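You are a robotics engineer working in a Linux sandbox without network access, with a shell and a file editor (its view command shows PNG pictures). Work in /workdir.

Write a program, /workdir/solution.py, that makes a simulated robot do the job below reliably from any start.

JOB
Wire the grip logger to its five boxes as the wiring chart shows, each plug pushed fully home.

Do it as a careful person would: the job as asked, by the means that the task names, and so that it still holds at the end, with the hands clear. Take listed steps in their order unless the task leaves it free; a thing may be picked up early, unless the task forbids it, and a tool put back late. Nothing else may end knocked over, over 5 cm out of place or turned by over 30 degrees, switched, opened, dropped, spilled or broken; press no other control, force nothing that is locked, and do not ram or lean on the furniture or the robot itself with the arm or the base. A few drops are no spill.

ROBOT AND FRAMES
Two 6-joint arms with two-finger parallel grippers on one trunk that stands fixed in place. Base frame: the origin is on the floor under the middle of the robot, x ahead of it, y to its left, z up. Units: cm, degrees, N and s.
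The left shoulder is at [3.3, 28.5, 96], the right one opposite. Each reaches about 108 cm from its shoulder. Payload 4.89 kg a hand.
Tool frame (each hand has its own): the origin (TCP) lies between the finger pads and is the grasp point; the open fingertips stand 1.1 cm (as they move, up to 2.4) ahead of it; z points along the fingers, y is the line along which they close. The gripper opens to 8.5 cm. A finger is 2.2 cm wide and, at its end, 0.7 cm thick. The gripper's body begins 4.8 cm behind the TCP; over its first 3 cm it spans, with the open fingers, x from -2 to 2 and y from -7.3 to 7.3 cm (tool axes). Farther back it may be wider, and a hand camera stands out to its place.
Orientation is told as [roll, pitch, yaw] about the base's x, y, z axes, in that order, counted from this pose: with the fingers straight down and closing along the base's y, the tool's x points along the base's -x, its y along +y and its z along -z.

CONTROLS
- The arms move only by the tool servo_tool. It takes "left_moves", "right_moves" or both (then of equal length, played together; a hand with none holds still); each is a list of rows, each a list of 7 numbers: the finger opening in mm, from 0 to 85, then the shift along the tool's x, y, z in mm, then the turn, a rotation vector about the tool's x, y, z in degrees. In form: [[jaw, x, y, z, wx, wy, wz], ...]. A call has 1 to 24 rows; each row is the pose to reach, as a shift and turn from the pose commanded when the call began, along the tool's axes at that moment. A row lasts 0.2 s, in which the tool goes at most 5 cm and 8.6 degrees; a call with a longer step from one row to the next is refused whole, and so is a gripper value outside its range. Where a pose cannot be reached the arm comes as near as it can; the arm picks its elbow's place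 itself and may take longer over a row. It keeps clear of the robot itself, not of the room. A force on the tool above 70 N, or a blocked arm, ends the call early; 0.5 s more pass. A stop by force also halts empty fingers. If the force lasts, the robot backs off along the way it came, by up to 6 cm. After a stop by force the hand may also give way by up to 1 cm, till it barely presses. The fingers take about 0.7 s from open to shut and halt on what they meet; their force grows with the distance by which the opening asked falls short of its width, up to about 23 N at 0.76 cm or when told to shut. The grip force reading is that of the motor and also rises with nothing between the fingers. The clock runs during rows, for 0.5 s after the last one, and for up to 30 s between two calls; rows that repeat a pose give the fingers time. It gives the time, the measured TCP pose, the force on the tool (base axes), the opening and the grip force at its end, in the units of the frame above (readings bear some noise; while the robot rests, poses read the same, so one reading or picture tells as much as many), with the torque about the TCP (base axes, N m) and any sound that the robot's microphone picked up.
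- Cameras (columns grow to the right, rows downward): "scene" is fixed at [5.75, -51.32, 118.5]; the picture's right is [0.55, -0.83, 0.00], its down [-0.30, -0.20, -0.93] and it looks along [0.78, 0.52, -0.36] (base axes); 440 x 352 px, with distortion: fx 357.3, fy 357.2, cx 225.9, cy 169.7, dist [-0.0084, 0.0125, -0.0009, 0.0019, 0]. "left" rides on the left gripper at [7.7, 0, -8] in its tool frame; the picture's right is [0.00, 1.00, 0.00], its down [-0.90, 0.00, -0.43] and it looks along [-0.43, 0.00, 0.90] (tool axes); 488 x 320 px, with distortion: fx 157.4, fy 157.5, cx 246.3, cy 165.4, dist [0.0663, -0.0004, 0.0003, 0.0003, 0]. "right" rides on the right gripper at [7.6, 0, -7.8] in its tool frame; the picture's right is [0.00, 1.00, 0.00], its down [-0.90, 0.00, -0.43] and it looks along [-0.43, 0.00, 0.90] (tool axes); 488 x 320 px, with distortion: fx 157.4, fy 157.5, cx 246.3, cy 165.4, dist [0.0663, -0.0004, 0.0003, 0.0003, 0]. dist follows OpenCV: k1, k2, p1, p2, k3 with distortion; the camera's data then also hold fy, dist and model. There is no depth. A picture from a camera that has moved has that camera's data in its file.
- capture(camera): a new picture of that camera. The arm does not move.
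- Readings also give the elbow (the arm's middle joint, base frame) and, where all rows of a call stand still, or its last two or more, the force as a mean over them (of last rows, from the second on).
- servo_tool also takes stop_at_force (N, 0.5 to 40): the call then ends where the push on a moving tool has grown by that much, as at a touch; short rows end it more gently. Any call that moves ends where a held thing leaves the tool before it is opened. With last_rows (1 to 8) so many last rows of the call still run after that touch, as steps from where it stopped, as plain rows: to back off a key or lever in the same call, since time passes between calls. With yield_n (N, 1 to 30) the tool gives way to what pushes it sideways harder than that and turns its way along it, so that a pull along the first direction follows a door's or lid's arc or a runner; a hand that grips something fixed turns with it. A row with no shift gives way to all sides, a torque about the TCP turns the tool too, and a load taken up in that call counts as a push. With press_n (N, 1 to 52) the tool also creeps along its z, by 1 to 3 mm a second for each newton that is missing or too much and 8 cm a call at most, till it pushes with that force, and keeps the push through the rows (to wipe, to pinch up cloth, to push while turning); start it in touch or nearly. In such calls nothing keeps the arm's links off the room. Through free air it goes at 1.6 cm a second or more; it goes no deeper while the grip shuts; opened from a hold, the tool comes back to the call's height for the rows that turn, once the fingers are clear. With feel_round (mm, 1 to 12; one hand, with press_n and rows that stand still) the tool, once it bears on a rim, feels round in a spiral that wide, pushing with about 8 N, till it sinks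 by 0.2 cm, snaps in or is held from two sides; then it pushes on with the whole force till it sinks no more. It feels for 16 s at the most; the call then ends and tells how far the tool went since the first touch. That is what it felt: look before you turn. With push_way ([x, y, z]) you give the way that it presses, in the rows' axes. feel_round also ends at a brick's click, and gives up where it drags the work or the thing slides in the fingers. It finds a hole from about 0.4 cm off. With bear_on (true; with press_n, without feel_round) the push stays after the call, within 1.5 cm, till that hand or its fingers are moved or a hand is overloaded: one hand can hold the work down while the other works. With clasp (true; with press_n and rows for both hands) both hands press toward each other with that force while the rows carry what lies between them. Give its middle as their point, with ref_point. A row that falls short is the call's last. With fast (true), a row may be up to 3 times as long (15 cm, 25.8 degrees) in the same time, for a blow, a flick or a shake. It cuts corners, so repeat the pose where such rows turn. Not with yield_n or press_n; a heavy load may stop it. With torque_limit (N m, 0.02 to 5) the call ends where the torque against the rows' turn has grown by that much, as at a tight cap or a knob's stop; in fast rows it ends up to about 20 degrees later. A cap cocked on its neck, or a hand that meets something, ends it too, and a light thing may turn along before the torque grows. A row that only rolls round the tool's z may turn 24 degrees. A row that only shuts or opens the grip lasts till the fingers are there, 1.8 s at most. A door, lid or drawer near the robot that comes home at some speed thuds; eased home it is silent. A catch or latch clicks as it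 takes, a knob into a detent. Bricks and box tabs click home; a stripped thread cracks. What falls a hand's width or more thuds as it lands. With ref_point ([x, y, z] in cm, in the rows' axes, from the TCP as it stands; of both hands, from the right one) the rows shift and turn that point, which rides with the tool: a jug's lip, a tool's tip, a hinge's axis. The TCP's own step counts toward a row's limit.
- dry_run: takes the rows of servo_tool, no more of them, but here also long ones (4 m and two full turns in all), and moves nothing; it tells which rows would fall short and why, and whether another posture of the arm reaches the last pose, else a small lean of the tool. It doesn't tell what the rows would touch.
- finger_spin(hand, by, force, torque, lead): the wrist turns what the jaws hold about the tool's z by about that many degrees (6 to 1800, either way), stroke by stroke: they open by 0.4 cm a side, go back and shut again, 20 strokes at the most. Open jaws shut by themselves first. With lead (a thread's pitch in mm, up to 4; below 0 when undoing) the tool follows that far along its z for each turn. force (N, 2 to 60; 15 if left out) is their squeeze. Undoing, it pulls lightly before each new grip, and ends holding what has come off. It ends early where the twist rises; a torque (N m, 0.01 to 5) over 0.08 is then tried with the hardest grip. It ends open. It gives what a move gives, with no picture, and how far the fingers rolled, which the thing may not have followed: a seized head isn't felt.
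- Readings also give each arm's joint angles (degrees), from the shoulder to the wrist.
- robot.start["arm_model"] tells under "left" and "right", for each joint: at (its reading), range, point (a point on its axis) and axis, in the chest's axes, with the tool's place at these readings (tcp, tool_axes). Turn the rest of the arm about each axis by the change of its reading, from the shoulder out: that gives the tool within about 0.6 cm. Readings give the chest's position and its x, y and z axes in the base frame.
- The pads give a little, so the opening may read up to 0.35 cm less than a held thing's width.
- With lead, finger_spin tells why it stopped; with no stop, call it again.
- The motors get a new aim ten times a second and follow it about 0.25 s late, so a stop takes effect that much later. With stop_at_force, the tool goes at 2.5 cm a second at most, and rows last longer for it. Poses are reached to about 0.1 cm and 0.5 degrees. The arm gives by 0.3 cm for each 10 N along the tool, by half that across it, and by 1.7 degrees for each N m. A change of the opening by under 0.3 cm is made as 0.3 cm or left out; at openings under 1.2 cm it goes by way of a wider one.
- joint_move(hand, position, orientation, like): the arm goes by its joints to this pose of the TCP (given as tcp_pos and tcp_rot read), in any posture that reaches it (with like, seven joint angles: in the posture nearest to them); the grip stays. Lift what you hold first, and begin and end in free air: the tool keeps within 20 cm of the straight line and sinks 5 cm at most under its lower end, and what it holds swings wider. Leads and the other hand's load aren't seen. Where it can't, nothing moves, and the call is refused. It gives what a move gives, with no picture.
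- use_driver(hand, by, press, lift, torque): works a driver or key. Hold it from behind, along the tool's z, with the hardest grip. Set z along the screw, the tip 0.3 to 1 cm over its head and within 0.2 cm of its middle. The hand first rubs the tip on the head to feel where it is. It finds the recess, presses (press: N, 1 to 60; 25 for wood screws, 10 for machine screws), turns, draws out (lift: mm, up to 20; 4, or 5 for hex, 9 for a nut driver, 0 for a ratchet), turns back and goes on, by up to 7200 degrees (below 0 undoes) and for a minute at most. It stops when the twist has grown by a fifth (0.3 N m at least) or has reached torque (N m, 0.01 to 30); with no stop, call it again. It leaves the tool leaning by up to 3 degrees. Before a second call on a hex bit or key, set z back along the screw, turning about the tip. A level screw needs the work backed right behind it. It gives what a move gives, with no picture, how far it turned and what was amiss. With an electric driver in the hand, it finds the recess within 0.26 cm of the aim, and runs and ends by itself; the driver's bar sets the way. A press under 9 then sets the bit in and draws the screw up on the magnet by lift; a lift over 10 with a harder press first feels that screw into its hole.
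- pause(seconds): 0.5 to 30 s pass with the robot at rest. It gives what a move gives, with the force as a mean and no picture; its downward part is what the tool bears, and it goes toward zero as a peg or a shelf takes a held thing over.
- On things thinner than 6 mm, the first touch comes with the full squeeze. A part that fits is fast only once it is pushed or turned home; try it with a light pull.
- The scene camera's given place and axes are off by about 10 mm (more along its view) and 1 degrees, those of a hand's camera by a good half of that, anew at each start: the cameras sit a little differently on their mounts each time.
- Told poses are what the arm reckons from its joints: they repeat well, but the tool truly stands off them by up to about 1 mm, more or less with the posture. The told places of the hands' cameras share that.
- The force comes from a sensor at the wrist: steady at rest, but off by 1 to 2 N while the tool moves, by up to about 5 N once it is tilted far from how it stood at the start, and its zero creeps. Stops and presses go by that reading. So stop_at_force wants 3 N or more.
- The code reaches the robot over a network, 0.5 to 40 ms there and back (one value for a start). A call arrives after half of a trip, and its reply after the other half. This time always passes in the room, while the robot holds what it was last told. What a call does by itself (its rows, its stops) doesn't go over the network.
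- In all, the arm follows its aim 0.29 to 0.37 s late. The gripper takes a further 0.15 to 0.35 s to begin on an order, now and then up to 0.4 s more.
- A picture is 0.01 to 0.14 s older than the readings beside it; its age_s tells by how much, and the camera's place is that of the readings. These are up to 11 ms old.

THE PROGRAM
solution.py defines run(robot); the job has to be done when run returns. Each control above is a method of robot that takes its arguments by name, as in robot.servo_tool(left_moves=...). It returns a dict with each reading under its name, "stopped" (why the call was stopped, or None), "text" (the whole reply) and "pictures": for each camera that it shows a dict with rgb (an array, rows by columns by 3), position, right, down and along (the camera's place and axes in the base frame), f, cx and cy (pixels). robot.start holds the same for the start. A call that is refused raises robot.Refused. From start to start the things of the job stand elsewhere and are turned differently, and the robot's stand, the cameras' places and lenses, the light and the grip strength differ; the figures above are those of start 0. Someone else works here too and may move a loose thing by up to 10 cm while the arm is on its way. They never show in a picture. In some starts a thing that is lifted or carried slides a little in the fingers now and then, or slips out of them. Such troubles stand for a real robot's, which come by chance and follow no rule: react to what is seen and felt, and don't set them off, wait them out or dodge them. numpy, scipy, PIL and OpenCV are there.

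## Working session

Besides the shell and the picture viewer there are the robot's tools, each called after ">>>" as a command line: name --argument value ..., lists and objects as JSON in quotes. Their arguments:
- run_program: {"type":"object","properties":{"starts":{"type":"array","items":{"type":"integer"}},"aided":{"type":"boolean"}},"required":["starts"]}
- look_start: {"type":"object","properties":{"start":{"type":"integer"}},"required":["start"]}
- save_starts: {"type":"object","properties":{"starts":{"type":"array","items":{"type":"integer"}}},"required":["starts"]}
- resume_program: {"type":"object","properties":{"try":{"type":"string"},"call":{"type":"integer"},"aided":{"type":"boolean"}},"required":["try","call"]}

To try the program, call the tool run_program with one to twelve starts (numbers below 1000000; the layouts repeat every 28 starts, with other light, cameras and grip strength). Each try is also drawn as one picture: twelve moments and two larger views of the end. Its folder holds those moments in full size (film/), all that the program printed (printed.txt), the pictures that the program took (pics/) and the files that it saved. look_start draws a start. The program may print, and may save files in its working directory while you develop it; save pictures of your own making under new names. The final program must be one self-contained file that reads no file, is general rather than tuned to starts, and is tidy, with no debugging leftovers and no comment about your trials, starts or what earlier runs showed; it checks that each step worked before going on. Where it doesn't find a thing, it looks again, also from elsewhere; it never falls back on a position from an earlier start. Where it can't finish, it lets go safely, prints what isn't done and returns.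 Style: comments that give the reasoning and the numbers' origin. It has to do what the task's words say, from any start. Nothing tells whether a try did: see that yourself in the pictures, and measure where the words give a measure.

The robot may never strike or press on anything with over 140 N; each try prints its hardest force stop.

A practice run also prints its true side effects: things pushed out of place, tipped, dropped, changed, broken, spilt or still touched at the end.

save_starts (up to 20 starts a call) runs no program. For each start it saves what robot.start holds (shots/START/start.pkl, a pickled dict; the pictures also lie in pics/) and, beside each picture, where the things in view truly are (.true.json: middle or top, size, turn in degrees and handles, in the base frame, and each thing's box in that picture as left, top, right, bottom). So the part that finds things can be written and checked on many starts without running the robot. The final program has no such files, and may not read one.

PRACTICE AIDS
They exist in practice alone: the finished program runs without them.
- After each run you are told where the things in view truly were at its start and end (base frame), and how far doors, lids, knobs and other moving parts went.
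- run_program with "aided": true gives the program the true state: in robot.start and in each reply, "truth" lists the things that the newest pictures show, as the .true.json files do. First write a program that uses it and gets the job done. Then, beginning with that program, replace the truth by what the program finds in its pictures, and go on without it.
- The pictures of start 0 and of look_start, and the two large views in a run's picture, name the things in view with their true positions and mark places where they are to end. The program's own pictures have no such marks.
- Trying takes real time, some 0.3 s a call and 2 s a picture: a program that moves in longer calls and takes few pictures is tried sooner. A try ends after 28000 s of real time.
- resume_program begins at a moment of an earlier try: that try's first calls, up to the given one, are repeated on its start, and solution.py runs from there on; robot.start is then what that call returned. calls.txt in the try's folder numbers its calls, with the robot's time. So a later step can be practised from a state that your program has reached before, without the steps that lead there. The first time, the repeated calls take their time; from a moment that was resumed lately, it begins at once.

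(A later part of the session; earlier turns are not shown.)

```bash
cd /workdir && cat src/60_job.py | sed -n 420,610p; cat dev/hooks.py
```

```text
        note_pick(grasp, grasp.serves(socket, self.row))  #D
        hold = self.reach_for(grasp)
        if hold is None:
            return False
        # The fingers tell better than the pictures whether the plug lies flat.
        plug.on_side = grasp.on_body and hold.is_on_side()
        direct = grasp.serves(socket, self.row)
        if direct and hold.insert(socket):
            socket.filled, socket.spots = True, ()
            self.loose[plug.lead].remove(plug)
            note("SEATED")  #D
            return True
        if hold.holds():
            pose = planner.resting_pose(grasp, self.rig.pose(grasp.hand).yaw, planner.spots()) or grasp.pose
            if hold.lay_down(pose, plug.on_side * ROLL * (-1) ** socket.failures):
                self.loose[plug.lead].remove(plug)
                self.loose[plug.lead].append(lying_plug(plug.lead, pose.place, pose.yaw))
                socket.spots += (pose.place,)
                if direct:
                    self.clear_way(socket)
                return not direct and not plug.on_side
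        elif hold.width is not None:
            hold.let_go(grasp.opening)
            if hold.unloaded is not None:
                # It left the fingers at the socket, and may hang in the hole.
                self.press_again(socket)
        note("LOST")  #D
        self.failed.append(grasp)
        return socket.filled

    def cord_grasp(self, plans, lead, worth):
        """The grasp of that free piece of the lead's cord whose place is worth most."""
        pieces = [piece for plan in plans for piece in plan.cord_pieces(lead) if self.row.depth(piece[0]) < -3.0]
        for place, yaw in sorted(pieces, key=lambda piece: -worth(piece[0])):
            # The piece is taken like the cord 3 cm behind a plug.
            grasps = list(grasps_of(lying_plug(lead, place + 3.0 * heading(yaw), yaw), self.row, -3.0, 0.12))
            if grasps:
                return min(grasps, key=lambda grasp: grasp.cost + abs(grasp.pose.yaw) / 60.0)
        return None

    def draw_out(self, lead, stuck=None, stroke=10.0):
        """Draw a cord onto the open bench, away from a place or from where a plug hides. True if it was tried."""
        row = self.row
        ends = [s.place for s in row.sockets if s.lead == lead and s.filled]
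        ends += [p.centre for p in self.loose[lead] if stuck is None or np.linalg.norm(p.centre - stuck) > 2.0]
        overhangs = [place for place in (plan.overhang(lead) for plan in self.plans) if place is not None]
        if stuck is None and overhangs:
            # A plug that hangs over the edge, by up to 20 cm, slides back unless it comes up in one go.
            stuck, stroke = overhangs[0], 24.0
        note("TASK", lead, np.zeros(3) if stuck is None else stuck, stroke, "DRAW")  #D

        def worth(place):
            """Near the plug, or else far from the lead's other end; and not where a grasp has failed."""
            tried = 8.0 * sum(np.linalg.norm(f.pose.place - place) < 3.5 for f in self.failed if not f.on_body)
            if stuck is not None:
                return -abs(np.linalg.norm(place - stuck) - 5.0) - tried
            return min((np.linalg.norm(place - end) for end in ends), default=0.0) - tried

        rough = self.cord_grasp(self.plans, lead, worth)
        above = rough and self.look_over(rough)
        grasp = above and self.cord_grasp([above], lead, lambda place: -np.linalg.norm(place - rough.pose.place))
        if not grasp:
            return False
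        start = grasp.pose.place
        stuck = start if stuck is None else stuck

        def cost(pose):
            """Little where the cord draws the plug by the stroke, to mid bench, without pulling on its other end."""
            drawn = np.linalg.norm(pose.place - stuck) - np.linalg.norm(start - stuck)
            strain = max([0.0] + [np.linalg.norm(pose.place - end) - 26.0 for end in ends])
            return (abs(drawn - stroke) + strain + 0.1 * np.linalg.norm(pose.place - start)
                    + 0.5 * abs(row.depth((pose.place + stuck) / 2) + BENCH_DEPTH / 2))

        goals = [grasp.pose.moved(row.axes @ (-depth - row.depth(start), aside, 0.1))
                 for depth in range(9, 22, 3) for aside in range(-24, 25, 3)]
        goal = min((goal for goal in goals if grasp.can_rest(goal, row)), key=cost, default=None)
        if goal:
            note_pick(grasp, False)  #D
            hold = self.reach_for(grasp)
            if hold and not hold.lay_down(goal):
                self.failed.append(grasp)
        return goal is not None

    def clear_way(self, socket):
        """Draw away the cord that lies before a socket. If it arches up, a plug pinches it against the plate."""
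        self.plans = [self.look_from(self.overview(socket.place[1], -9.0))]
        way = socket.place + rectangle((-5.0, 0.0), (-1.2, 1.3)) @ self.row.axes.T
        area, lead = max((self.plans[0].area_of(lead, way), lead) for lead in PLUGS)
        if area > 0.3:
            self.draw_out(lead, socket.place, 6.0)

    def wire(self, lead):
        for _ in range(12):
            sockets = self.open_sockets(lead)
            if not sockets:
                return
            self.search(lead)
            if not self.loose[lead]:
                note("NOTFOUND")  #D
                if self.draw_out(lead):
                    continue
                return
            plug, socket, partner = self.choose(lead)
            if not self.attempt(plug, socket, partner):
                socket.failures += 1
                if socket.failures % 4 == 0:
                    self.search(lead)
                    self.draw_out(lead, plug.centre)

    def seen_gap(self, socket):
        """How far the plug stands out as seen from above, to about 0.2 cm; NaN if it doesn't show."""
        eye = socket.place + self.row.axes @ (-3.0, -4.0, TRAVEL_Z + 7.9 - SOCKET_Z)
        plan = self.look_from(camera_pose(eye, self.row.yaw - 90.0, 0.0))
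        note_gap(self, plan, socket, plan.gap(socket, self.row))  #D
        return plan.gap(socket, self.row)

    def press_again(self, socket):
        """Push a plug home once more, as later leads have tugged at its cord. Gives what Hold.press gives."""
        note("TASK", socket.lead, socket.place, 0, "AGAIN " + socket.name)  #D
        socket.filled = False
        grasps = seated_grasps(socket, self.row, -socket.shape.length / 2 - PAD_HALF)
        for grasp in sorted(grasps, key=lambda grasp: grasp.cost + grasp.lean)[:1] * 3:
            self.rig.jaws[grasp.hand] = grasp.opening
            if self.bring(grasp.hand, grasp.pose.at_height(TRAVEL_Z)):
                short = Hold(self.rig, self.row, grasp).press(socket)
                if short is not None:
                    socket.filled = short > -0.4
                    return short if socket.filled else None
        # Where a cord lies in the fingers' way, a look has to do.
        socket.filled = bool(self.seen_gap(socket) < 0.3)
        return None

    def check(self):
        """Press all seated plugs, and give the sockets whose plugs won't go home."""
        shorts = {socket: self.press_again(socket) for socket in self.row.sockets if socket.filled}
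        note("SHORTS", *["-" if s is None else "%.2f" % s for s in shorts.values()])  #D
        shorts = {socket: short for socket, short in shorts.items() if short is not None}
        # A pinched cord keeps a plug 0.3 cm out. Comparing the plugs cancels the error of the row's place.
        home = [socket for socket, short in shorts.items() if short < np.median([*shorts.values()]) + 0.17]
        return [socket for socket in shorts if socket not in home and not self.looks_home(socket, home)]

    def looks_home(self, socket, home):
        """Whether a plug that felt proud looks as deep as its neighbours: a cord behind it feels the same."""
        neighbours = sorted(home, key=lambda other: np.linalg.norm(other.place - socket.place))[:3]
        gap, *others = [self.seen_gap(s) for s in [socket] + neighbours]
        return gap < np.nanmedian(others + [0.05]) + 0.15

    def take_out(self, socket):
        """Pull a plug that won't go home, lay it on the bench, and clear the way for another try."""
        note("TASK", socket.lead, socket.place, 0, "OUT " + socket.name)  #D
        socket.filled = False
        grasps = seated_grasps(socket, self.row, pushing_grip(socket.shape) - 0.3)
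        hold = grasps and self.reach_for(min(grasps, key=lambda grasp: grasp.cost))
        socket.filled = not hold
        if hold:
            self.rig.move(hold.hand, hold.grasp.before(socket, self.row), step=0.5)
            spot = lying_plug(socket.lead, socket.place - BENCH_DEPTH / 2 * self.row.inward, 45.0 * socket.side)
            hold.lay_down(hold.grasp.carrying(spot))
            self.clear_way(socket)

    def withdraw(self):
        rig = self.rig
        for _ in range(3):
            if rig.follow({hand: [rig.pose(hand).at_height(max(TRAVEL_Z, rig.pose(hand).place[2])), PARKED[hand]]
                           for hand in HANDS}):
                return


def run(robot):
    job = Job(robot)
    if job.survey():
        proud = []
        for _ in range(4):
            for socket in proud:
                job.take_out(socket)
            for lead in job.order:
                job.wire(lead)
            proud = job.check()
            missing = [f"{s.lead} lead in {s.name}" for s in job.row.sockets if not s.filled or s in proud]
            if not missing:
                break
    else:
        missing = ["everything, as the sockets weren't found"]
    job.withdraw()
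    print("Not done: " + ", ".join(missing) if missing else "All ten plugs are home.")


import pickle as _pk, traceback as _tb
np.set_printoptions(suppress=True, linewidth=250, precision=2)
_LOG = []; _S = {}
def note(*a):
    clock = _S['rig'].reading['clock'] if 'rig' in _S else 0
    with open('dev.txt', 'a') as f: print('%5.0f c%d' % (clock, _S.get('n', 0)), *a, file=f)
def _true(t):
    lead = t['name'].split()[0]; sh = PLUGS[lead]; yaw = wrap(t['yaw'] + 90)
    p = Plug(lead, np.array(t['centre'], float) + frame(yaw, t['tilt'] - 90)[:, 0] * (RELIEF - sh.pin) / 2, yaw); p.pitch = t['tilt'] - 90
    return p
def _truth():
    return [_true(t) for t in _S.get('truth') or [] if t['name'].endswith('plug')]
def note_grip(along, cost, tip, ahead):
    _S['grips'] = (_S.get('grips', []) + ['%.1f:%.0f%s' % (along, cost, '^' * (tip > .3)) + ('+%.0f' % ahead if ahead > 2 else '')])[-6:]
def note_pick(g, direct):
    note('pick', g.hand[0].upper(), 'yaw%.0f' % g.pose.yaw, 't%.0f' % g.pose.tilt, 'a%.1f' % g.along, 'B' * g.backwards + 'D' * bool(direct) + 'O' * bool(g.back_out) + ('/%.0f' % g.askew if g.askew > 3 else ''), '|', *_S['grips'][-6 if g.plug.shape is JACK else -5:])
def note_measure(fitter, single, p):
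    plans = list(fitter.evidence); T = [q for q in plans[-1].view.truth if q.lead == p.lead]
    s = 'v%d n%d m%.2f/%.2f p%.0f l%.2f' % (plans[0].view.index, len(plans), p.match, single.match, p.pitch, fitter.last) + ' S' * p.on_side
    if T:
        q = min(T, key=lambda q: np.linalg.norm(q.centre - p.centre))
        s += ' | true p%.0f d %s y%.0f' % (q.pitch, (p.centre - q.centre) @ frame(q.yaw), wrap(p.yaw - q.yaw))
    note('  measure', s)
def note_gap(job, plan, socket, gap):
    q = [q for q in plan.view.truth if q.lead == socket.lead and np.linalg.norm(q.centre - socket.place) < 5]
    true = (seated_plug(socket, job.row).centre - q[0].centre) if q else None
    note('gap', socket.name, 'v%d' % plan.view.index, 'm%.2f short %.2f aside %.2f' % plan.last, 'true', true)
def note_plugs(job, view, leads):
    T = view.truth; out = []
    for p in [p for lead in leads for p in job.loose[lead]]:
        Q = [q for q in T if q.lead == p.lead]
        s = '%s(%.0f,%.0f,%.0f)%.2f' % (p.lead[0], p.centre[0], p.centre[1], p.yaw, p.match) + 'S' * p.on_side
        if Q:
            q = min(Q, key=lambda q: np.linalg.norm(q.centre - p.centre)); d = (p.centre - q.centre) @ frame(q.yaw)
            if np.linalg.norm(d) < 6 and (np.abs(d).max() > .3 or abs(wrap(p.yaw - q.yaw)) > 8): s += '[!%.1f %.1f %.1f %.0f]' % (*d, wrap(p.yaw - q.yaw))
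        out.append(s)
    note('  stock v%d' % view.index, ' '.join(out))
def note_hand(rig, hand, tag, home=None, look=False):
    tcp, axes = rig.tool(hand); r = rig.reading; s = ''
    if home is not None: s += ' rel ' + str(tcp - home)
    if look:
        v = rig.look(hand); _LOG[-1]['tag'] = tag; s += ' v%d' % v.index
        Q = [q for q in v.truth if np.linalg.norm(q.centre - tcp) < (14 if tag.startswith('seated') else 5)]
        if Q:
            q = min(Q, key=lambda q: np.linalg.norm(q.centre - tcp)); yaw = r[hand + '_tcp_rot'][2]
            s += ' TRUE %s %s off %s dyaw %.0f pitch %.0f' % (q.lead, q.centre, (q.centre - tcp) @ frame(yaw), wrap(q.yaw - yaw), q.pitch)
    note('   ', tag, tcp, 'F', rig.force(hand), 'w', rig.width(hand), (r['stopped'] or '')[:50], s)
class _Spy:
    def __init__(s, robot): s.robot = robot; s.start = robot.start; s.Refused = robot.Refused
    def __getattr__(s, name):
        def call(**kw):
            r = getattr(s.robot, name)(**kw); _S['n'] = _S.get('n', 0) + 1
            if name == 'capture': _S['truth'] = r.get('truth'); _S['pic'] = r['pictures'][kw['camera']]
            elif r.get('stopped'): note('    STOP', r['stopped'][:200])
            if name != 'capture':
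                for l in r['text'].split('\n'):
                    if any(k in l for k in ('sound', 'click', 'thud', 'short', 'feel', 'felt')): note('    TEXT', l[:200])
            return r
        return call
_look = Rig.look
def _spy_look(rig, hand):
    _S['rig'] = rig
    v = _look(rig, hand); v.truth = _truth(); v.index = len(_LOG)
    p = {k: x for k, x in _S['pic'].items()}
    _LOG.append(dict(hand=hand, picture=p, tcp=v.tcp, tool=v.tool, opening=v.opening, truth=_S['truth'], call=_S['n'], tag=''))
    return v
Rig.look = _spy_look
_init = Job.__init__
def _spy_init(job, robot):
    _init(job, robot); _S['job'] = job; _S['rig'] = job.rig
Job.__init__ = _spy_init
_run = run
def run(robot):
    try:
        _run(_Spy(robot))
    except Exception:
        note(_tb.format_exc()); print(_tb.format_exc()[-600:])
    job = _S['job']
    _pk.dump(dict(views=_LOG, mounts=job.rig.mounts, places=job.row and [s.place for s in job.row.sockets], yaw=job.row and job.row.yaw), open('log.pkl', 'wb'))
```

```bash
cd /workdir && cat src/10_head.py src/30_plugs.py
```

```text
"""Wire the grip logger to its five boxes.

The hand cameras first survey the row of sockets from several sides, which also shows how each
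camera really sits on its mount. Then plug after plug is found on the bench, taken from above
with the camera over its cord, turned towards its socket, pushed home and checked.

Units are cm, degrees and N, in the base frame unless a comment says otherwise.
"""
import functools
import itertools
import math
from dataclasses import dataclass, replace

import cv2
import numpy as np
from scipy import ndimage
from scipy.optimize import least_squares
from scipy.spatial.transform import Rotation

UP = np.array([0.0, 0.0, 1.0])
HANDS = ("left", "right")


# ------------------------------------------------------------------ the things on the bench
# Sizes were measured in rectified pictures of the hand cameras.

@dataclass(frozen=True)
class Shape:
    """A kind of plug: a box-shaped body with a pin in front, and the hole that takes it."""
    length: float
    width: float
    height: float
    pin: float
    pin_width: float
    pin_height: float
    round: bool

    def rolled(self):
        return replace(self, width=self.height, height=self.width,
                       pin_width=self.pin_height, pin_height=self.pin_width)


JACK = Shape(3.0, 1.5, 1.5, 3.0, 0.64, 0.64, True)
PLUGS = {
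    "black": Shape(2.6, 1.3, 1.3, 0.95, 0.55, 0.55, True),
    "red": JACK,
    "yellow": JACK,
    "white": Shape(2.6, 1.7, 1.1, 0.9, 1.2, 0.45, False),
    "green": Shape(2.6, 1.5, 1.3, 1.3, 1.17, 0.8, False),
}
RELIEF = 1.2          # length of the cone between a plug's body and its cord
CORD_RADIUS = 0.23

# The wiring chart: each socket with the lead that it takes, and its place along the row,
# counted to the left from the logger's middle socket.
CHART = (
    ("SUPPLY", "black", 31.5), ("LEFT FINGER", "red", 19.5),
    ("POWER", "black", 8.8), ("CH A", "red", 4.4), ("CH B", "yellow", 0.0),
    ("VIDEO", "white", -4.4), ("NET", "green", -8.8),
    ("RIGHT FINGER", "yellow", -18.5), ("CAMERA", "white", -28.5), ("NETWORK", "green", -38.5),
)
# Each housing: the socket in the middle of its front, how far behind that socket it begins,
# and its width, depth and height. The last two are the camera box's lens and the room in
# which the chart stands.
HOUSINGS = (
    ("SUPPLY", 0.0, 7.4, 8.4, 7.4), ("LEFT FINGER", 0.0, 7.0, 7.0, 7.2),
    ("CH B", 0.0, 23.0, 9.0, 8.4), ("RIGHT FINGER", 0.0, 7.0, 7.0, 7.2),
    ("CAMERA", 0.0, 6.0, 6.0, 7.4), ("NETWORK", 0.0, 7.0, 8.0, 7.4),
    ("CAMERA", 3.0, 2.8, 3.2, 9.8), ("VIDEO", 11.5, 60.0, 20.0, 30.0),
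)
BENCH_Z = 74.0
SOCKET_Z = BENCH_Z + 3.6
ROW_X = 86.5          # where the search for the row's front begins
BENCH_DEPTH = 25.6    # from the row's front to the bench's near edge
BENCH_HALF = 66.0     # the bench reaches at least this far to each side of the logger


def heading(yaw):
    """The level unit vector that points along this yaw."""
    return np.array([math.cos(math.radians(yaw)), math.sin(math.radians(yaw)), 0.0])


def wrap(angle):
    return (angle + 180.0) % 360.0 - 180.0


def frame(yaw, pitch=0.0):
    """Columns: ahead (raised by pitch), to the left, and up."""
    ahead, left = heading(yaw), heading(yaw + 90.0)
    c, s = math.cos(math.radians(pitch)), math.sin(math.radians(pitch))
    return np.column_stack([c * ahead + s * UP, left, c * UP - s * ahead])


def ramp(value, low, high):
    """0 at low, 1 at high, straight in between."""
    return np.clip((value - low) / (high - low), 0.0, 1.0)


@dataclass(eq=False)
class Socket:
    name: str
    lead: str
    place: np.ndarray     # the middle of the hole's mouth
    side: float           # 1 for the left one of its lead's two sockets, -1 for the right one
    filled: bool = False
    failures: int = 0     # attempts to fill it that came to nothing
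    spots: tuple = ()     # where its plug has been laid down on the way

    @property
    def shape(self):
        return PLUGS[self.lead]


class Row:
    """The ten sockets and the housings that carry them. All face the same way."""

    def __init__(self, places, yaw=0.0):
        self.yaw = yaw
        self.axes = frame(yaw)
        self.inward = self.axes[:, 0]
        self.sockets = []
        for (name, lead, _), place in zip(CHART, places):
            self.sockets.append(Socket(name, lead, place, -1.0 if any(s.lead == lead for s in self.sockets) else 1.0))
        by_name = {s.name: s.place for s in self.sockets}
        self.middle = by_name["CH B"]
        self.housings = []    # the lowest and the highest corner of each, in the row's axes
        for name, behind, width, depth, height in HOUSINGS:
            x, y, _ = by_name[name] @ self.axes
            self.housings.append((np.array([x + behind, y - width / 2, BENCH_Z]),
                                  np.array([x + behind + depth, y + width / 2, BENCH_Z + height])))

    def depth(self, points):
        """How far points lie behind the row's front (negative: before it)."""
        return (points - self.middle) @ self.inward

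    def clearance(self, points):
        """Distance of each point from the nearest housing or seated plug, with what is under that."""
        blocks = list(self.housings)
        for socket in self.sockets:
            if socket.filled:
                shape, (x, y, z) = socket.shape, socket.place @ self.axes
                blocks.append((np.array([x - shape.length - RELIEF, y - shape.width / 2, BENCH_Z]),
                               np.array([x, y + shape.width / 2, z + shape.height / 2])))
        local = points @ self.axes
        return np.min([np.linalg.norm(np.maximum(np.maximum(low - local, local - high), 0.0), axis=-1)
                       for low, high in blocks], axis=0)

# ------------------------------------------------------------------ finding the plugs

PLAN_STEP = 0.1
PLAN_Z = BENCH_Z + 0.5    # between the middle of a lying cord and that of a lying plug
TEMPLATE = 36             # cells to each side of a plug's middle
EDGE = 0.03               # by which a body's round edges make its outline smaller
BOX_CORNERS = np.array([[x, y, z] for z in (0.5, -0.5) for x in (-0.5, 0.5) for y in (-0.5, 0.5)])


@dataclass(eq=False)
class Plug:
    lead: str
    centre: np.ndarray    # of the body
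    yaw: float            # the way that the pin points
    on_side: bool = False
    pitch: float = 0.0    # how far the pin points upwards
    match: float = 1.0

    @property
    def shape(self):
        return PLUGS[self.lead].rolled() if self.on_side else PLUGS[self.lead]

    @property
    def axes(self):
        return frame(self.yaw, self.pitch)

    def overlaps(self, other):
        """Whether the other one's middle is so near that two bodies couldn't lie there."""
        along, across, _ = (other.centre - self.centre) @ self.axes
        return abs(along) < self.shape.length and abs(across) < 1.2

    def parts(self):
        axes = self.axes
        return [self.centre + part @ axes.T for part in plug_parts(self.shape)]


def lying_plug(lead, xy, yaw, on_side=False, pitch=0.0, lift=0.0):
    """A plug whose lowest stiff part touches the bench, or lies so far above it."""
    plug = Plug(lead, np.array([xy[0], xy[1], 0.0]), wrap(yaw), on_side, pitch)
    body, relief, _, pin = plug.parts()
    plug.centre[2] = BENCH_Z + lift - min(body[:, 2].min() - EDGE, relief[:, 2].min(), pin[:, 2].min())
    return plug


def seated_plug(socket, row, gap=0.0):
    """The plug as it sits in its socket, with a gap between its body and the plate."""
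    return Plug(socket.lead, socket.place - (socket.shape.length / 2 + gap) * row.inward, row.yaw)


@functools.cache
def plug_parts(shape):
    """Corners of the body (its top first), the relief, the cord's beginning and the pin."""
    def ring(x, radius):
        return [(x, radius * math.cos(a), radius * math.sin(a)) for a in np.arange(8) * math.pi / 4]

    rear, front = -shape.length / 2, shape.length / 2
    body = BOX_CORNERS * (np.array([shape.length, shape.width, shape.height]) - 2 * EDGE)
    relief = ring(rear, 0.43) + ring(rear - RELIEF, 0.29)
    cord = ring(rear - RELIEF, CORD_RADIUS) + ring(rear - RELIEF - 0.8, CORD_RADIUS)
    if shape.round:
        pin = ring(front, shape.pin_width / 2) + ring(front + shape.pin, shape.pin_width / 2)
    else:
        pin = BOX_CORNERS * (shape.pin, shape.pin_width, shape.pin_height) + (front + shape.pin / 2, 0, 0)
    return [np.array(part) for part in (body, relief, cord, pin)]


def outside_by(corners, points):
    """How far 2-D points lie outside the convex hull of the corners (negative: inside)."""
    hull = corners[cv2.convexHull(corners.astype(np.float32), returnPoints=False).ravel()]
    sides = np.roll(hull, -1, axis=0) - hull
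    normals = sides[:, ::-1] * (1, -1) / np.maximum(np.linalg.norm(sides, axis=1), 1e-9)[:, None]
    return (points @ normals.T - (hull * normals).sum(1)).max(-1)


def disc(diameter):
    return cv2.getStructuringElement(cv2.MORPH_ELLIPSE, (round(diameter / PLAN_STEP) | 1,) * 2)


def rectangle(alongs, acrosses):
    """Level points 1 mm apart."""
    return np.array([(x, y, 0.0) for x in np.arange(*alongs, PLAN_STEP) for y in np.arange(*acrosses, PLAN_STEP)])


def lead_colours(tint):
    """How much of each lead's colour (0 to 1) there is in colours given relative to the bench's.

    Each ramp's middle lies half way between the grey bench and the lead, so that an edge is
    found in the same place in a sharp picture and in a soft one.
    """
    red, green, blue = np.moveaxis(tint, -1, 0)
    light = tint.mean(-1)
    scale = np.maximum(light, 0.5)
    plain = 1.0 - ramp((tint.max(-1) - tint.min(-1)) / scale, 0.25, 0.45)
    black = ramp(light, 0.82, 0.33) * plain
    # The lamps' sheen makes a black plug's top as light as a shadow, but its edges stay dark.
    sheen = np.minimum(cv2.morphologyEx(black, cv2.MORPH_CLOSE, disc(1.3)), ramp(light, 0.84, 0.72) * plain)
    return {
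        "red": ramp((red - 1.8 * green + 0.8 * blue) / scale, 0.15, 0.9) * (red > green),
        "yellow": ramp((green - blue) / scale, 0.15, 0.65) * ramp((red - green) / scale, -0.15, 0.0),
        "green": ramp((green - red) / scale, 0.1, 0.46) * ramp((green - blue) / scale, 0.0, 0.15),
        "black": np.maximum(black, 0.7 * sheen),
        "white": ramp(light, 1.06, 1.3) * plain,
    }


def leads_across(socket, row, views):
    """The leads whose cords hang across a socket's plate, where a plug would pinch them."""
    z, y = np.abs(np.mgrid[-10:11, -10:11] * PLAN_STEP)
    plate = (y > socket.shape.pin_width / 2 + 0.25) | (z > socket.shape.pin_height / 2 + 0.25)
    left = row.axes[:, 1]
    grid = plane_grid(socket.place + left + UP, -left, -UP, 21, 21, PLAN_STEP)
    shares = []
    for view in views:
        colours, shown = view.sample(grid)
        sight = socket.place - view.eye
        if shown.all() and sight @ row.inward > 0.55 * np.linalg.norm(sight):
            tint = colours / np.maximum(np.median(colours[plate], axis=0), 1.0)
            shares.append({lead: colour[plate].mean() for lead, colour in lead_colours(tint).items()})
    # A cord right across covers a third of the plate, one along its rim a fifteenth.
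    return [lead for lead in PLUGS if shares and np.median([share[lead] for share in shares]) > 0.035]


class Plan:
    """A view redrawn on the bench top, with the colour of each lead marked in it."""

    def __init__(self, view, row):
        self.view = view
        self.corner = np.array([row.middle[0] - BENCH_DEPTH, view.eye[1] - 34.0, PLAN_Z])
        self.grid = plane_grid(self.corner, heading(0.0), heading(90.0), 350, 680, PLAN_STEP)
        colours, shown = view.sample(self.grid)
        on_bench = view.eye + (self.grid - view.eye) * (BENCH_Z - view.eye[2]) / (PLAN_Z - view.eye[2])
        shown &= (row.depth(on_bench) > -BENCH_DEPTH + 0.3) & (np.abs(on_bench[..., 1] - row.middle[1]) < BENCH_HALF)
        housings = [((low + high) / 2 + BOX_CORNERS * (high - low)) @ row.axes.T for low, high in row.housings]
        shown &= ~self.covered_by(housings, 0.3)
        # Flatter than about 25 degrees a plug is a few pixels long and hides what lies behind it.
        self.shown = shown & (self.slant(self.grid[..., :2]) < 2.1)
        self.brink = row.depth(on_bench) < -BENCH_DEPTH + 1.3
        self.tint = (colours / self.bench_colours(colours)).astype(np.float32)
        self.colours = {lead: c * self.shown for lead, c in lead_colours(self.tint).items()}
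        self.unseated = self.shown & ~self.covered_by(
            [part for socket in row.sockets if socket.filled for part in seated_plug(socket, row).parts()], 0.3)

    def bench_colours(self, colours):
        """The bare bench's colour at each place, so that soft shadows and the cast drop out."""
        usual = np.median(colours[self.shown], axis=0) if self.shown.any() else np.ones(3)
        usual = np.maximum(usual, 1.0)

        def spread(bare, spot, fallback):
            bare = cv2.erode((bare & self.shown).astype(np.float32), disc(spot))
            both = np.dstack([colours * bare[..., None], bare])
            small = cv2.GaussianBlur(cv2.resize(both, None, fx=0.2, fy=0.2, interpolation=cv2.INTER_AREA), (0, 0), 2.6)
            both = cv2.resize(small, bare.shape[::-1])
            return np.maximum((both[..., :3] + 0.003 * fallback) / (both[..., 3:] + 0.003), 1.0)

        # First from even grey areas that are wider than any plug, then from all that looks like those.
        tint = cv2.GaussianBlur(colours / usual, (0, 0), 1.5)
        light = tint.mean(-1)
        even = cv2.morphologyEx(light, cv2.MORPH_GRADIENT, disc(0.5)) < 0.1 * light
        local = spread(even & (light > 0.55) & (np.ptp(tint, axis=-1) < 0.15), 1.5, usual)
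        tint = colours / local
        return spread((np.abs(tint.mean(-1) - 0.95) < 0.17) & (np.ptp(tint, axis=-1) < 0.15), 0.3, local)

    def cast(self, points):
        """Where points appear in the plan (x, y), as seen from the camera."""
        eye = self.view.eye
        return eye[:2] + (points[..., :2] - eye[:2]) * (PLAN_Z - eye[2]) / np.minimum(points[..., 2:] - eye[2], -1.0)

    def cells(self, xy):
        return (xy - self.corner[:2]) / PLAN_STEP

    def values_at(self, values, xy):
        column, line = np.moveaxis(self.cells(xy), -1, 0)
        return ndimage.map_coordinates(values, [line, column], order=0, cval=np.nan)

    def covered_by(self, solids, margin):
        """The cells that convex solids, given by their corners, hide from the camera."""
        mask = np.zeros(self.grid.shape[:2], np.uint8)
        for part in solids:
            cells = np.round(self.cells(self.cast(part))).astype(np.int32)
            cv2.fillConvexPoly(mask, cv2.convexHull(cells), 1)
        return cv2.dilate(mask, disc(2 * margin)) > 0

    def window(self, xy, reach):
        column, line = np.round(self.cells(xy)).astype(int)
        n = int(reach / PLAN_STEP)
        return (slice(max(line - n, 0), max(line + n + 1, 0)),
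                slice(max(column - n, 0), max(column + n + 1, 0)))

    def slant(self, xy):
        return np.linalg.norm(xy - self.view.eye[:2], axis=-1) / (self.view.eye[2] - PLAN_Z)

    def shows(self, xy):
        """Whether a plug at this place would be in plain sight."""
        shown = self.unseated[self.window(xy, 1.5)]
        return shown.size > 600 and shown.mean() > 0.9 and self.slant(xy) < 1.0

    def surely(self, lead):
        """Where a lead is beyond doubt. Only the cores of black cords are darker than any shadow."""
        return ramp(self.colours[lead], *((0.72, 0.85) if lead == "black" else (0.4, 0.7)))

    def clutter(self, points, plug):
        """How much of any lead, the plug apart, there is at points of the bench; NaN where unseen."""
        body, relief, cord, pin = plug.parts()
        whole, chrome = self.covered_by([body, relief, cord, pin], 0.2), self.covered_by([pin], 0.2)
        # Chrome shows white and black, and the shadow right at a plug's foot is black too.
        mistaken = {"white": chrome, "black": chrome | (whole & ~self.covered_by([body], 0.0)), plug.lead: whole}
        clutter = np.max([self.surely(lead) * ~mistaken.get(lead, np.False_) for lead in PLUGS], axis=0)
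        # Where the top lacks its colour, a cord lies over it. Sheen alone does that to a black one.
        top = cv2.erode(self.covered_by([body[:4]], 0.0).astype(np.uint8), disc(0.6)) > 0
        if plug.lead != "black" and top.any():
            own = np.median(self.tint[top], axis=0)
            odd = ramp(np.linalg.norm(self.tint - own, axis=-1) / np.linalg.norm(own), 0.22, 0.4)
            clutter = np.maximum(clutter, odd * top)
        clutter[~self.shown] = np.nan
        return self.values_at(clutter, points[..., :2])

    def area_of(self, lead, points):
        """How many square centimetres of a lead show at points that are 1 mm apart."""
        return np.nansum(self.values_at(self.surely(lead) * self.unseated, self.cast(points))) * PLAN_STEP ** 2

    def is_looped(self, plug):
        """Whether the plug's own cord runs across its nose. A cord that crosses a strip covers 0.23 of it."""
        half, side = plug.shape.length / 2, plug.shape.width / 2
        strip = rectangle((half - 0.8, half + plug.shape.pin + 0.3), (side + 0.2, side + 0.7))
        self.last = [self.area_of(plug.lead, plug.centre + strip * (1, way, 1) @ plug.axes.T) for way in (1, -1)]  #D
        return all(self.area_of(plug.lead, plug.centre + strip * (1, way, 1) @ plug.axes.T) > 0.1 for way in (1, -1))

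    def evidence(self, lead, shown):
        """A lead's colour, with 0.5 wherever another lead or something else is in the way."""
        colour = self.colours[lead]
        others = np.max([c for other, c in self.colours.items() if other not in (lead, "black")], axis=0)
        hidden = np.maximum(cv2.dilate(others, disc(0.3)), ~shown)
        evidence = np.maximum(colour * shown, 0.5 * hidden)
        if lead == "black":
            # Shadows are black too, but have no chrome pin that shines out of them.
            grey = self.tint.min(-1)
            shine = ramp(cv2.morphologyEx(grey, cv2.MORPH_TOPHAT, disc(0.9)), 0.1, 0.45) * ramp(grey, 0.75, 0.95)
            evidence = evidence - 1.5 * shine * shown
        return evidence.astype(np.float32)

    def template(self, plug):
        """Weights round a plug's place that sum its evidence to about 1 where it truly is.

        They ask for a filled body in a bare rim, the tail behind it and none of its colour in front.
        """
        middle = self.corner[:2] + np.round(self.cells(self.cast(plug.centre))) * PLAN_STEP
        offsets = np.moveaxis(np.mgrid[-TEMPLATE:TEMPLATE + 1, -TEMPLATE:TEMPLATE + 1][::-1], 0, -1)
        points = middle + PLAN_STEP * offsets
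        corners = [self.cast(part) for part in plug.parts()]
        body, relief, cord, pin = (outside_by(part, points) for part in corners)
        # The sides of a white plug are as grey as the bench, and its pin may be as white as its top.
        white = plug.lead == "white"
        lit = outside_by(corners[0][:4], points) if white else body
        tail = np.minimum(relief, cord)

        def inside(distance, by=0.0):
            return ramp(distance + by, 0.08, -0.08)

        def outside(distance, by):
            return ramp(distance - by, -0.08, 0.08)

        ahead = (points - self.cast(plug.centre)) @ heading(plug.yaw)[:2] - plug.shape.length / 2
        regions = (
            (1.0, inside(lit)), (0.3, inside(lit) * outside(lit, -0.3)), (0.35, inside(tail) * outside(body, 0.1)),
            (-0.55, outside(body, 0.05) * inside(body, -0.45) * outside(tail, 0.1) * outside(pin, 0.05)),
            (-0.2 * (not white), inside(pin) * outside(body, 0.1)),
            (-0.2 * white, outside(pin, 0.1) * inside(pin, -0.5) * (ahead > plug.shape.pin)))
        return sum(weight * region / max(region.sum(), 1.0) for weight, region in regions).astype(np.float32)

    def scores(self, plug, evidence, reach):
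        """How well the plug fits the evidence when it is shifted by up to so many cells."""
        middle = np.round(self.cells(self.cast(plug.centre)))
        patch = cv2.getRectSubPix(evidence, (2 * (TEMPLATE + reach) + 1,) * 2, tuple(map(float, middle)))
        return cv2.matchTemplate(patch, self.template(plug), cv2.TM_CCORR) - 0.55

    def find_plugs(self, lead):
        """The loose plugs of this colour that lie in sight, best match first."""
        evidence = self.evidence(lead, self.unseated)
        fitter = Fitter({self: evidence})
        # A bar of 2.4 by 1.1 cm fits into any body, but not into cords, which are 0.5 cm thick.
        y, x = np.mgrid[-7:8, -7:8] * 2 * PLAN_STEP
        scores = []
        for c, s, _ in map(heading, range(0, 180, 15)):
            bar = ramp(np.abs(c * x + s * y), 1.3, 1.1) * ramp(np.abs(c * y - s * x), 0.65, 0.45)
            scores.append(cv2.filter2D(evidence[::2, ::2], -1, bar / bar.sum(), borderType=cv2.BORDER_CONSTANT))
        thick, plugs = cv2.GaussianBlur(np.max(scores, axis=0), (0, 0), 1.0), []
        for _ in range(6):
            line, column = np.unravel_index(thick.argmax(), thick.shape)
            if thick[line, column] < 0.55:
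                break
            cv2.circle(thick, (int(column), int(line)), 10, 0.0, -1)
            guess = lying_plug(lead, self.grid[2 * line, 2 * column], 0.0)
            guess = fitter.best(turned(guess, *range(0, 360, 18)), 15)
            plugs.append(fitter.best(turned(fitter.either_way(guess), -4, -2, 0, 2, 4), 3))
        found = []
        for plug in sorted(plugs, key=lambda p: -p.match):
            if plug.match > 0.45 and not any(better.overlaps(plug) for better in found):
                found.append(plug)
        return found

    def cord_pieces(self, lead):
        """Places and yaws where the lead's cord runs straight, with room for a finger on each side."""
        own, anything = self.surely(lead), np.max([self.surely(other) for other in PLUGS], axis=0)
        y, x = np.mgrid[-20:21, -20:21] * PLAN_STEP
        yaws, scores = range(0, 180, 15), []
        for c, s, _ in map(heading, yaws):
            pads, across = np.abs(c * x + s * y) < 1.2, np.abs(c * y - s * x)
            core, sides = 1.0 * pads * (across < 0.15), 1.0 * pads * (across > 0.6) * (across < 1.6)
            scores.append(cv2.filter2D(own, -1, core / core.sum()) - 4.0 * cv2.filter2D(anything, -1, sides / sides.sum()))
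        best, pieces = np.max(scores, axis=0) * self.unseated, []
        while best.max() > 0.55:
            line, column = np.unravel_index(best.argmax(), best.shape)
            cv2.circle(best, (int(column), int(line)), 15, 0.0, -1)
            pieces.append((self.grid[line, column], yaws[np.argmax([score[line, column] for score in scores])]))
        return pieces

    def overhang(self, lead):
        """The place where the lead's cord runs over the bench's near edge, or None."""
        # A cord marks 15 to 45 cells in the last centimetre before the edge.
        amounts = cv2.boxFilter(self.surely(lead) * self.brink, -1, (15, 15), normalize=False)
        return self.grid[np.unravel_index(amounts.argmax(), amounts.shape)] if amounts.max() > 10.0 else None

    def gap(self, socket, row):
        """How far the plug in a socket stands out from where it is home; NaN if none shows there."""
        plug = Fitter({self: self.evidence(socket.lead, self.shown)}).slide(seated_plug(socket, row, 1.0), 18)
        # The housing's edge hides the body's front, which moves the best fit back by 0.15 cm.
        short, aside, _ = (seated_plug(socket, row, 0.15).centre - plug.centre) @ row.axes
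        self.last = plug.match, short, aside  #D
        return short if plug.match > 0.2 and abs(aside) < 0.4 and short > -0.45 else np.nan


def turned(plug, *angles):
    return [replace(plug, yaw=wrap(plug.yaw + angle)) for angle in angles]


class Fitter:
    """Fits a plug's outline to the evidence of its lead in one plan or in several."""

    def __init__(self, evidence):
        self.evidence = evidence      # for each plan

    def slide(self, plug, reach):
        """The plug, shifted by up to so many cells to where it fits best."""
        score = np.mean([plan.scores(plug, seen, reach) for plan, seen in self.evidence.items()], axis=0)
        weight = np.maximum(score - score.max() + 0.02, 0.0)
        shift = (np.array(ndimage.center_of_mass(weight))[::-1] - reach) * PLAN_STEP
        eye_z = np.mean([plan.view.eye[2] for plan in self.evidence])
        shift *= (eye_z - plug.centre[2]) / (eye_z - PLAN_Z)
        return replace(plug, centre=plug.centre + (*shift, 0.0), match=float(score.max()))

    def best(self, plugs, reach):
        """The one that fits best; few plugs lie on their side, so that needs a clear lead."""
        return max((self.slide(plug, reach) for plug in plugs), key=lambda p: p.match - 0.05 * p.on_side)

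    def either_way(self, guess):
        """The best plug along the guess's line: either way round and, where that shows, flat or on its side."""
        ways = [lying_plug(guess.lead, guess.centre, guess.yaw + angle, on_side)
                for angle in (-7, 0, 7, 173, 180, 187) for on_side in {False, guess.lead == "white"}]
        return self.best(ways, 9)

    def measure(self, guess):
        """The plug as it truly lies. Cords may hold up its tail, its nose or both, which takes views from both sides."""
        def fit(plug, pitches, lifts, angles, reach):
            options = {self.best([lying_plug(plug.lead, plug.centre, plug.yaw + angle, plug.on_side, pitch, lift)
                                  for angle in angles], reach): lift for pitch in pitches for lift in lifts}
            # Most plugs lie flat, so anything else has to fit clearly better.
            return max(options.items(), key=lambda o: o[0].match - 0.002 * abs(o[0].pitch) - 0.06 * o[1])

        plug, lift = fit(self.either_way(guess), range(-20, 13, 4), (0.0, 0.4), (-4, 0, 4), 5)
        plug, lift = fit(plug, [plug.pitch], np.arange(0.0, 1.0, 0.15), (-2, 0, 2), 3)
        plug, lift = fit(plug, plug.pitch + np.arange(-4, 5, 2), {max(lift - 0.15, 0.0), lift, lift + 0.15}, (-1, 1), 3)
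        self.last = lift  #D
        return plug
```

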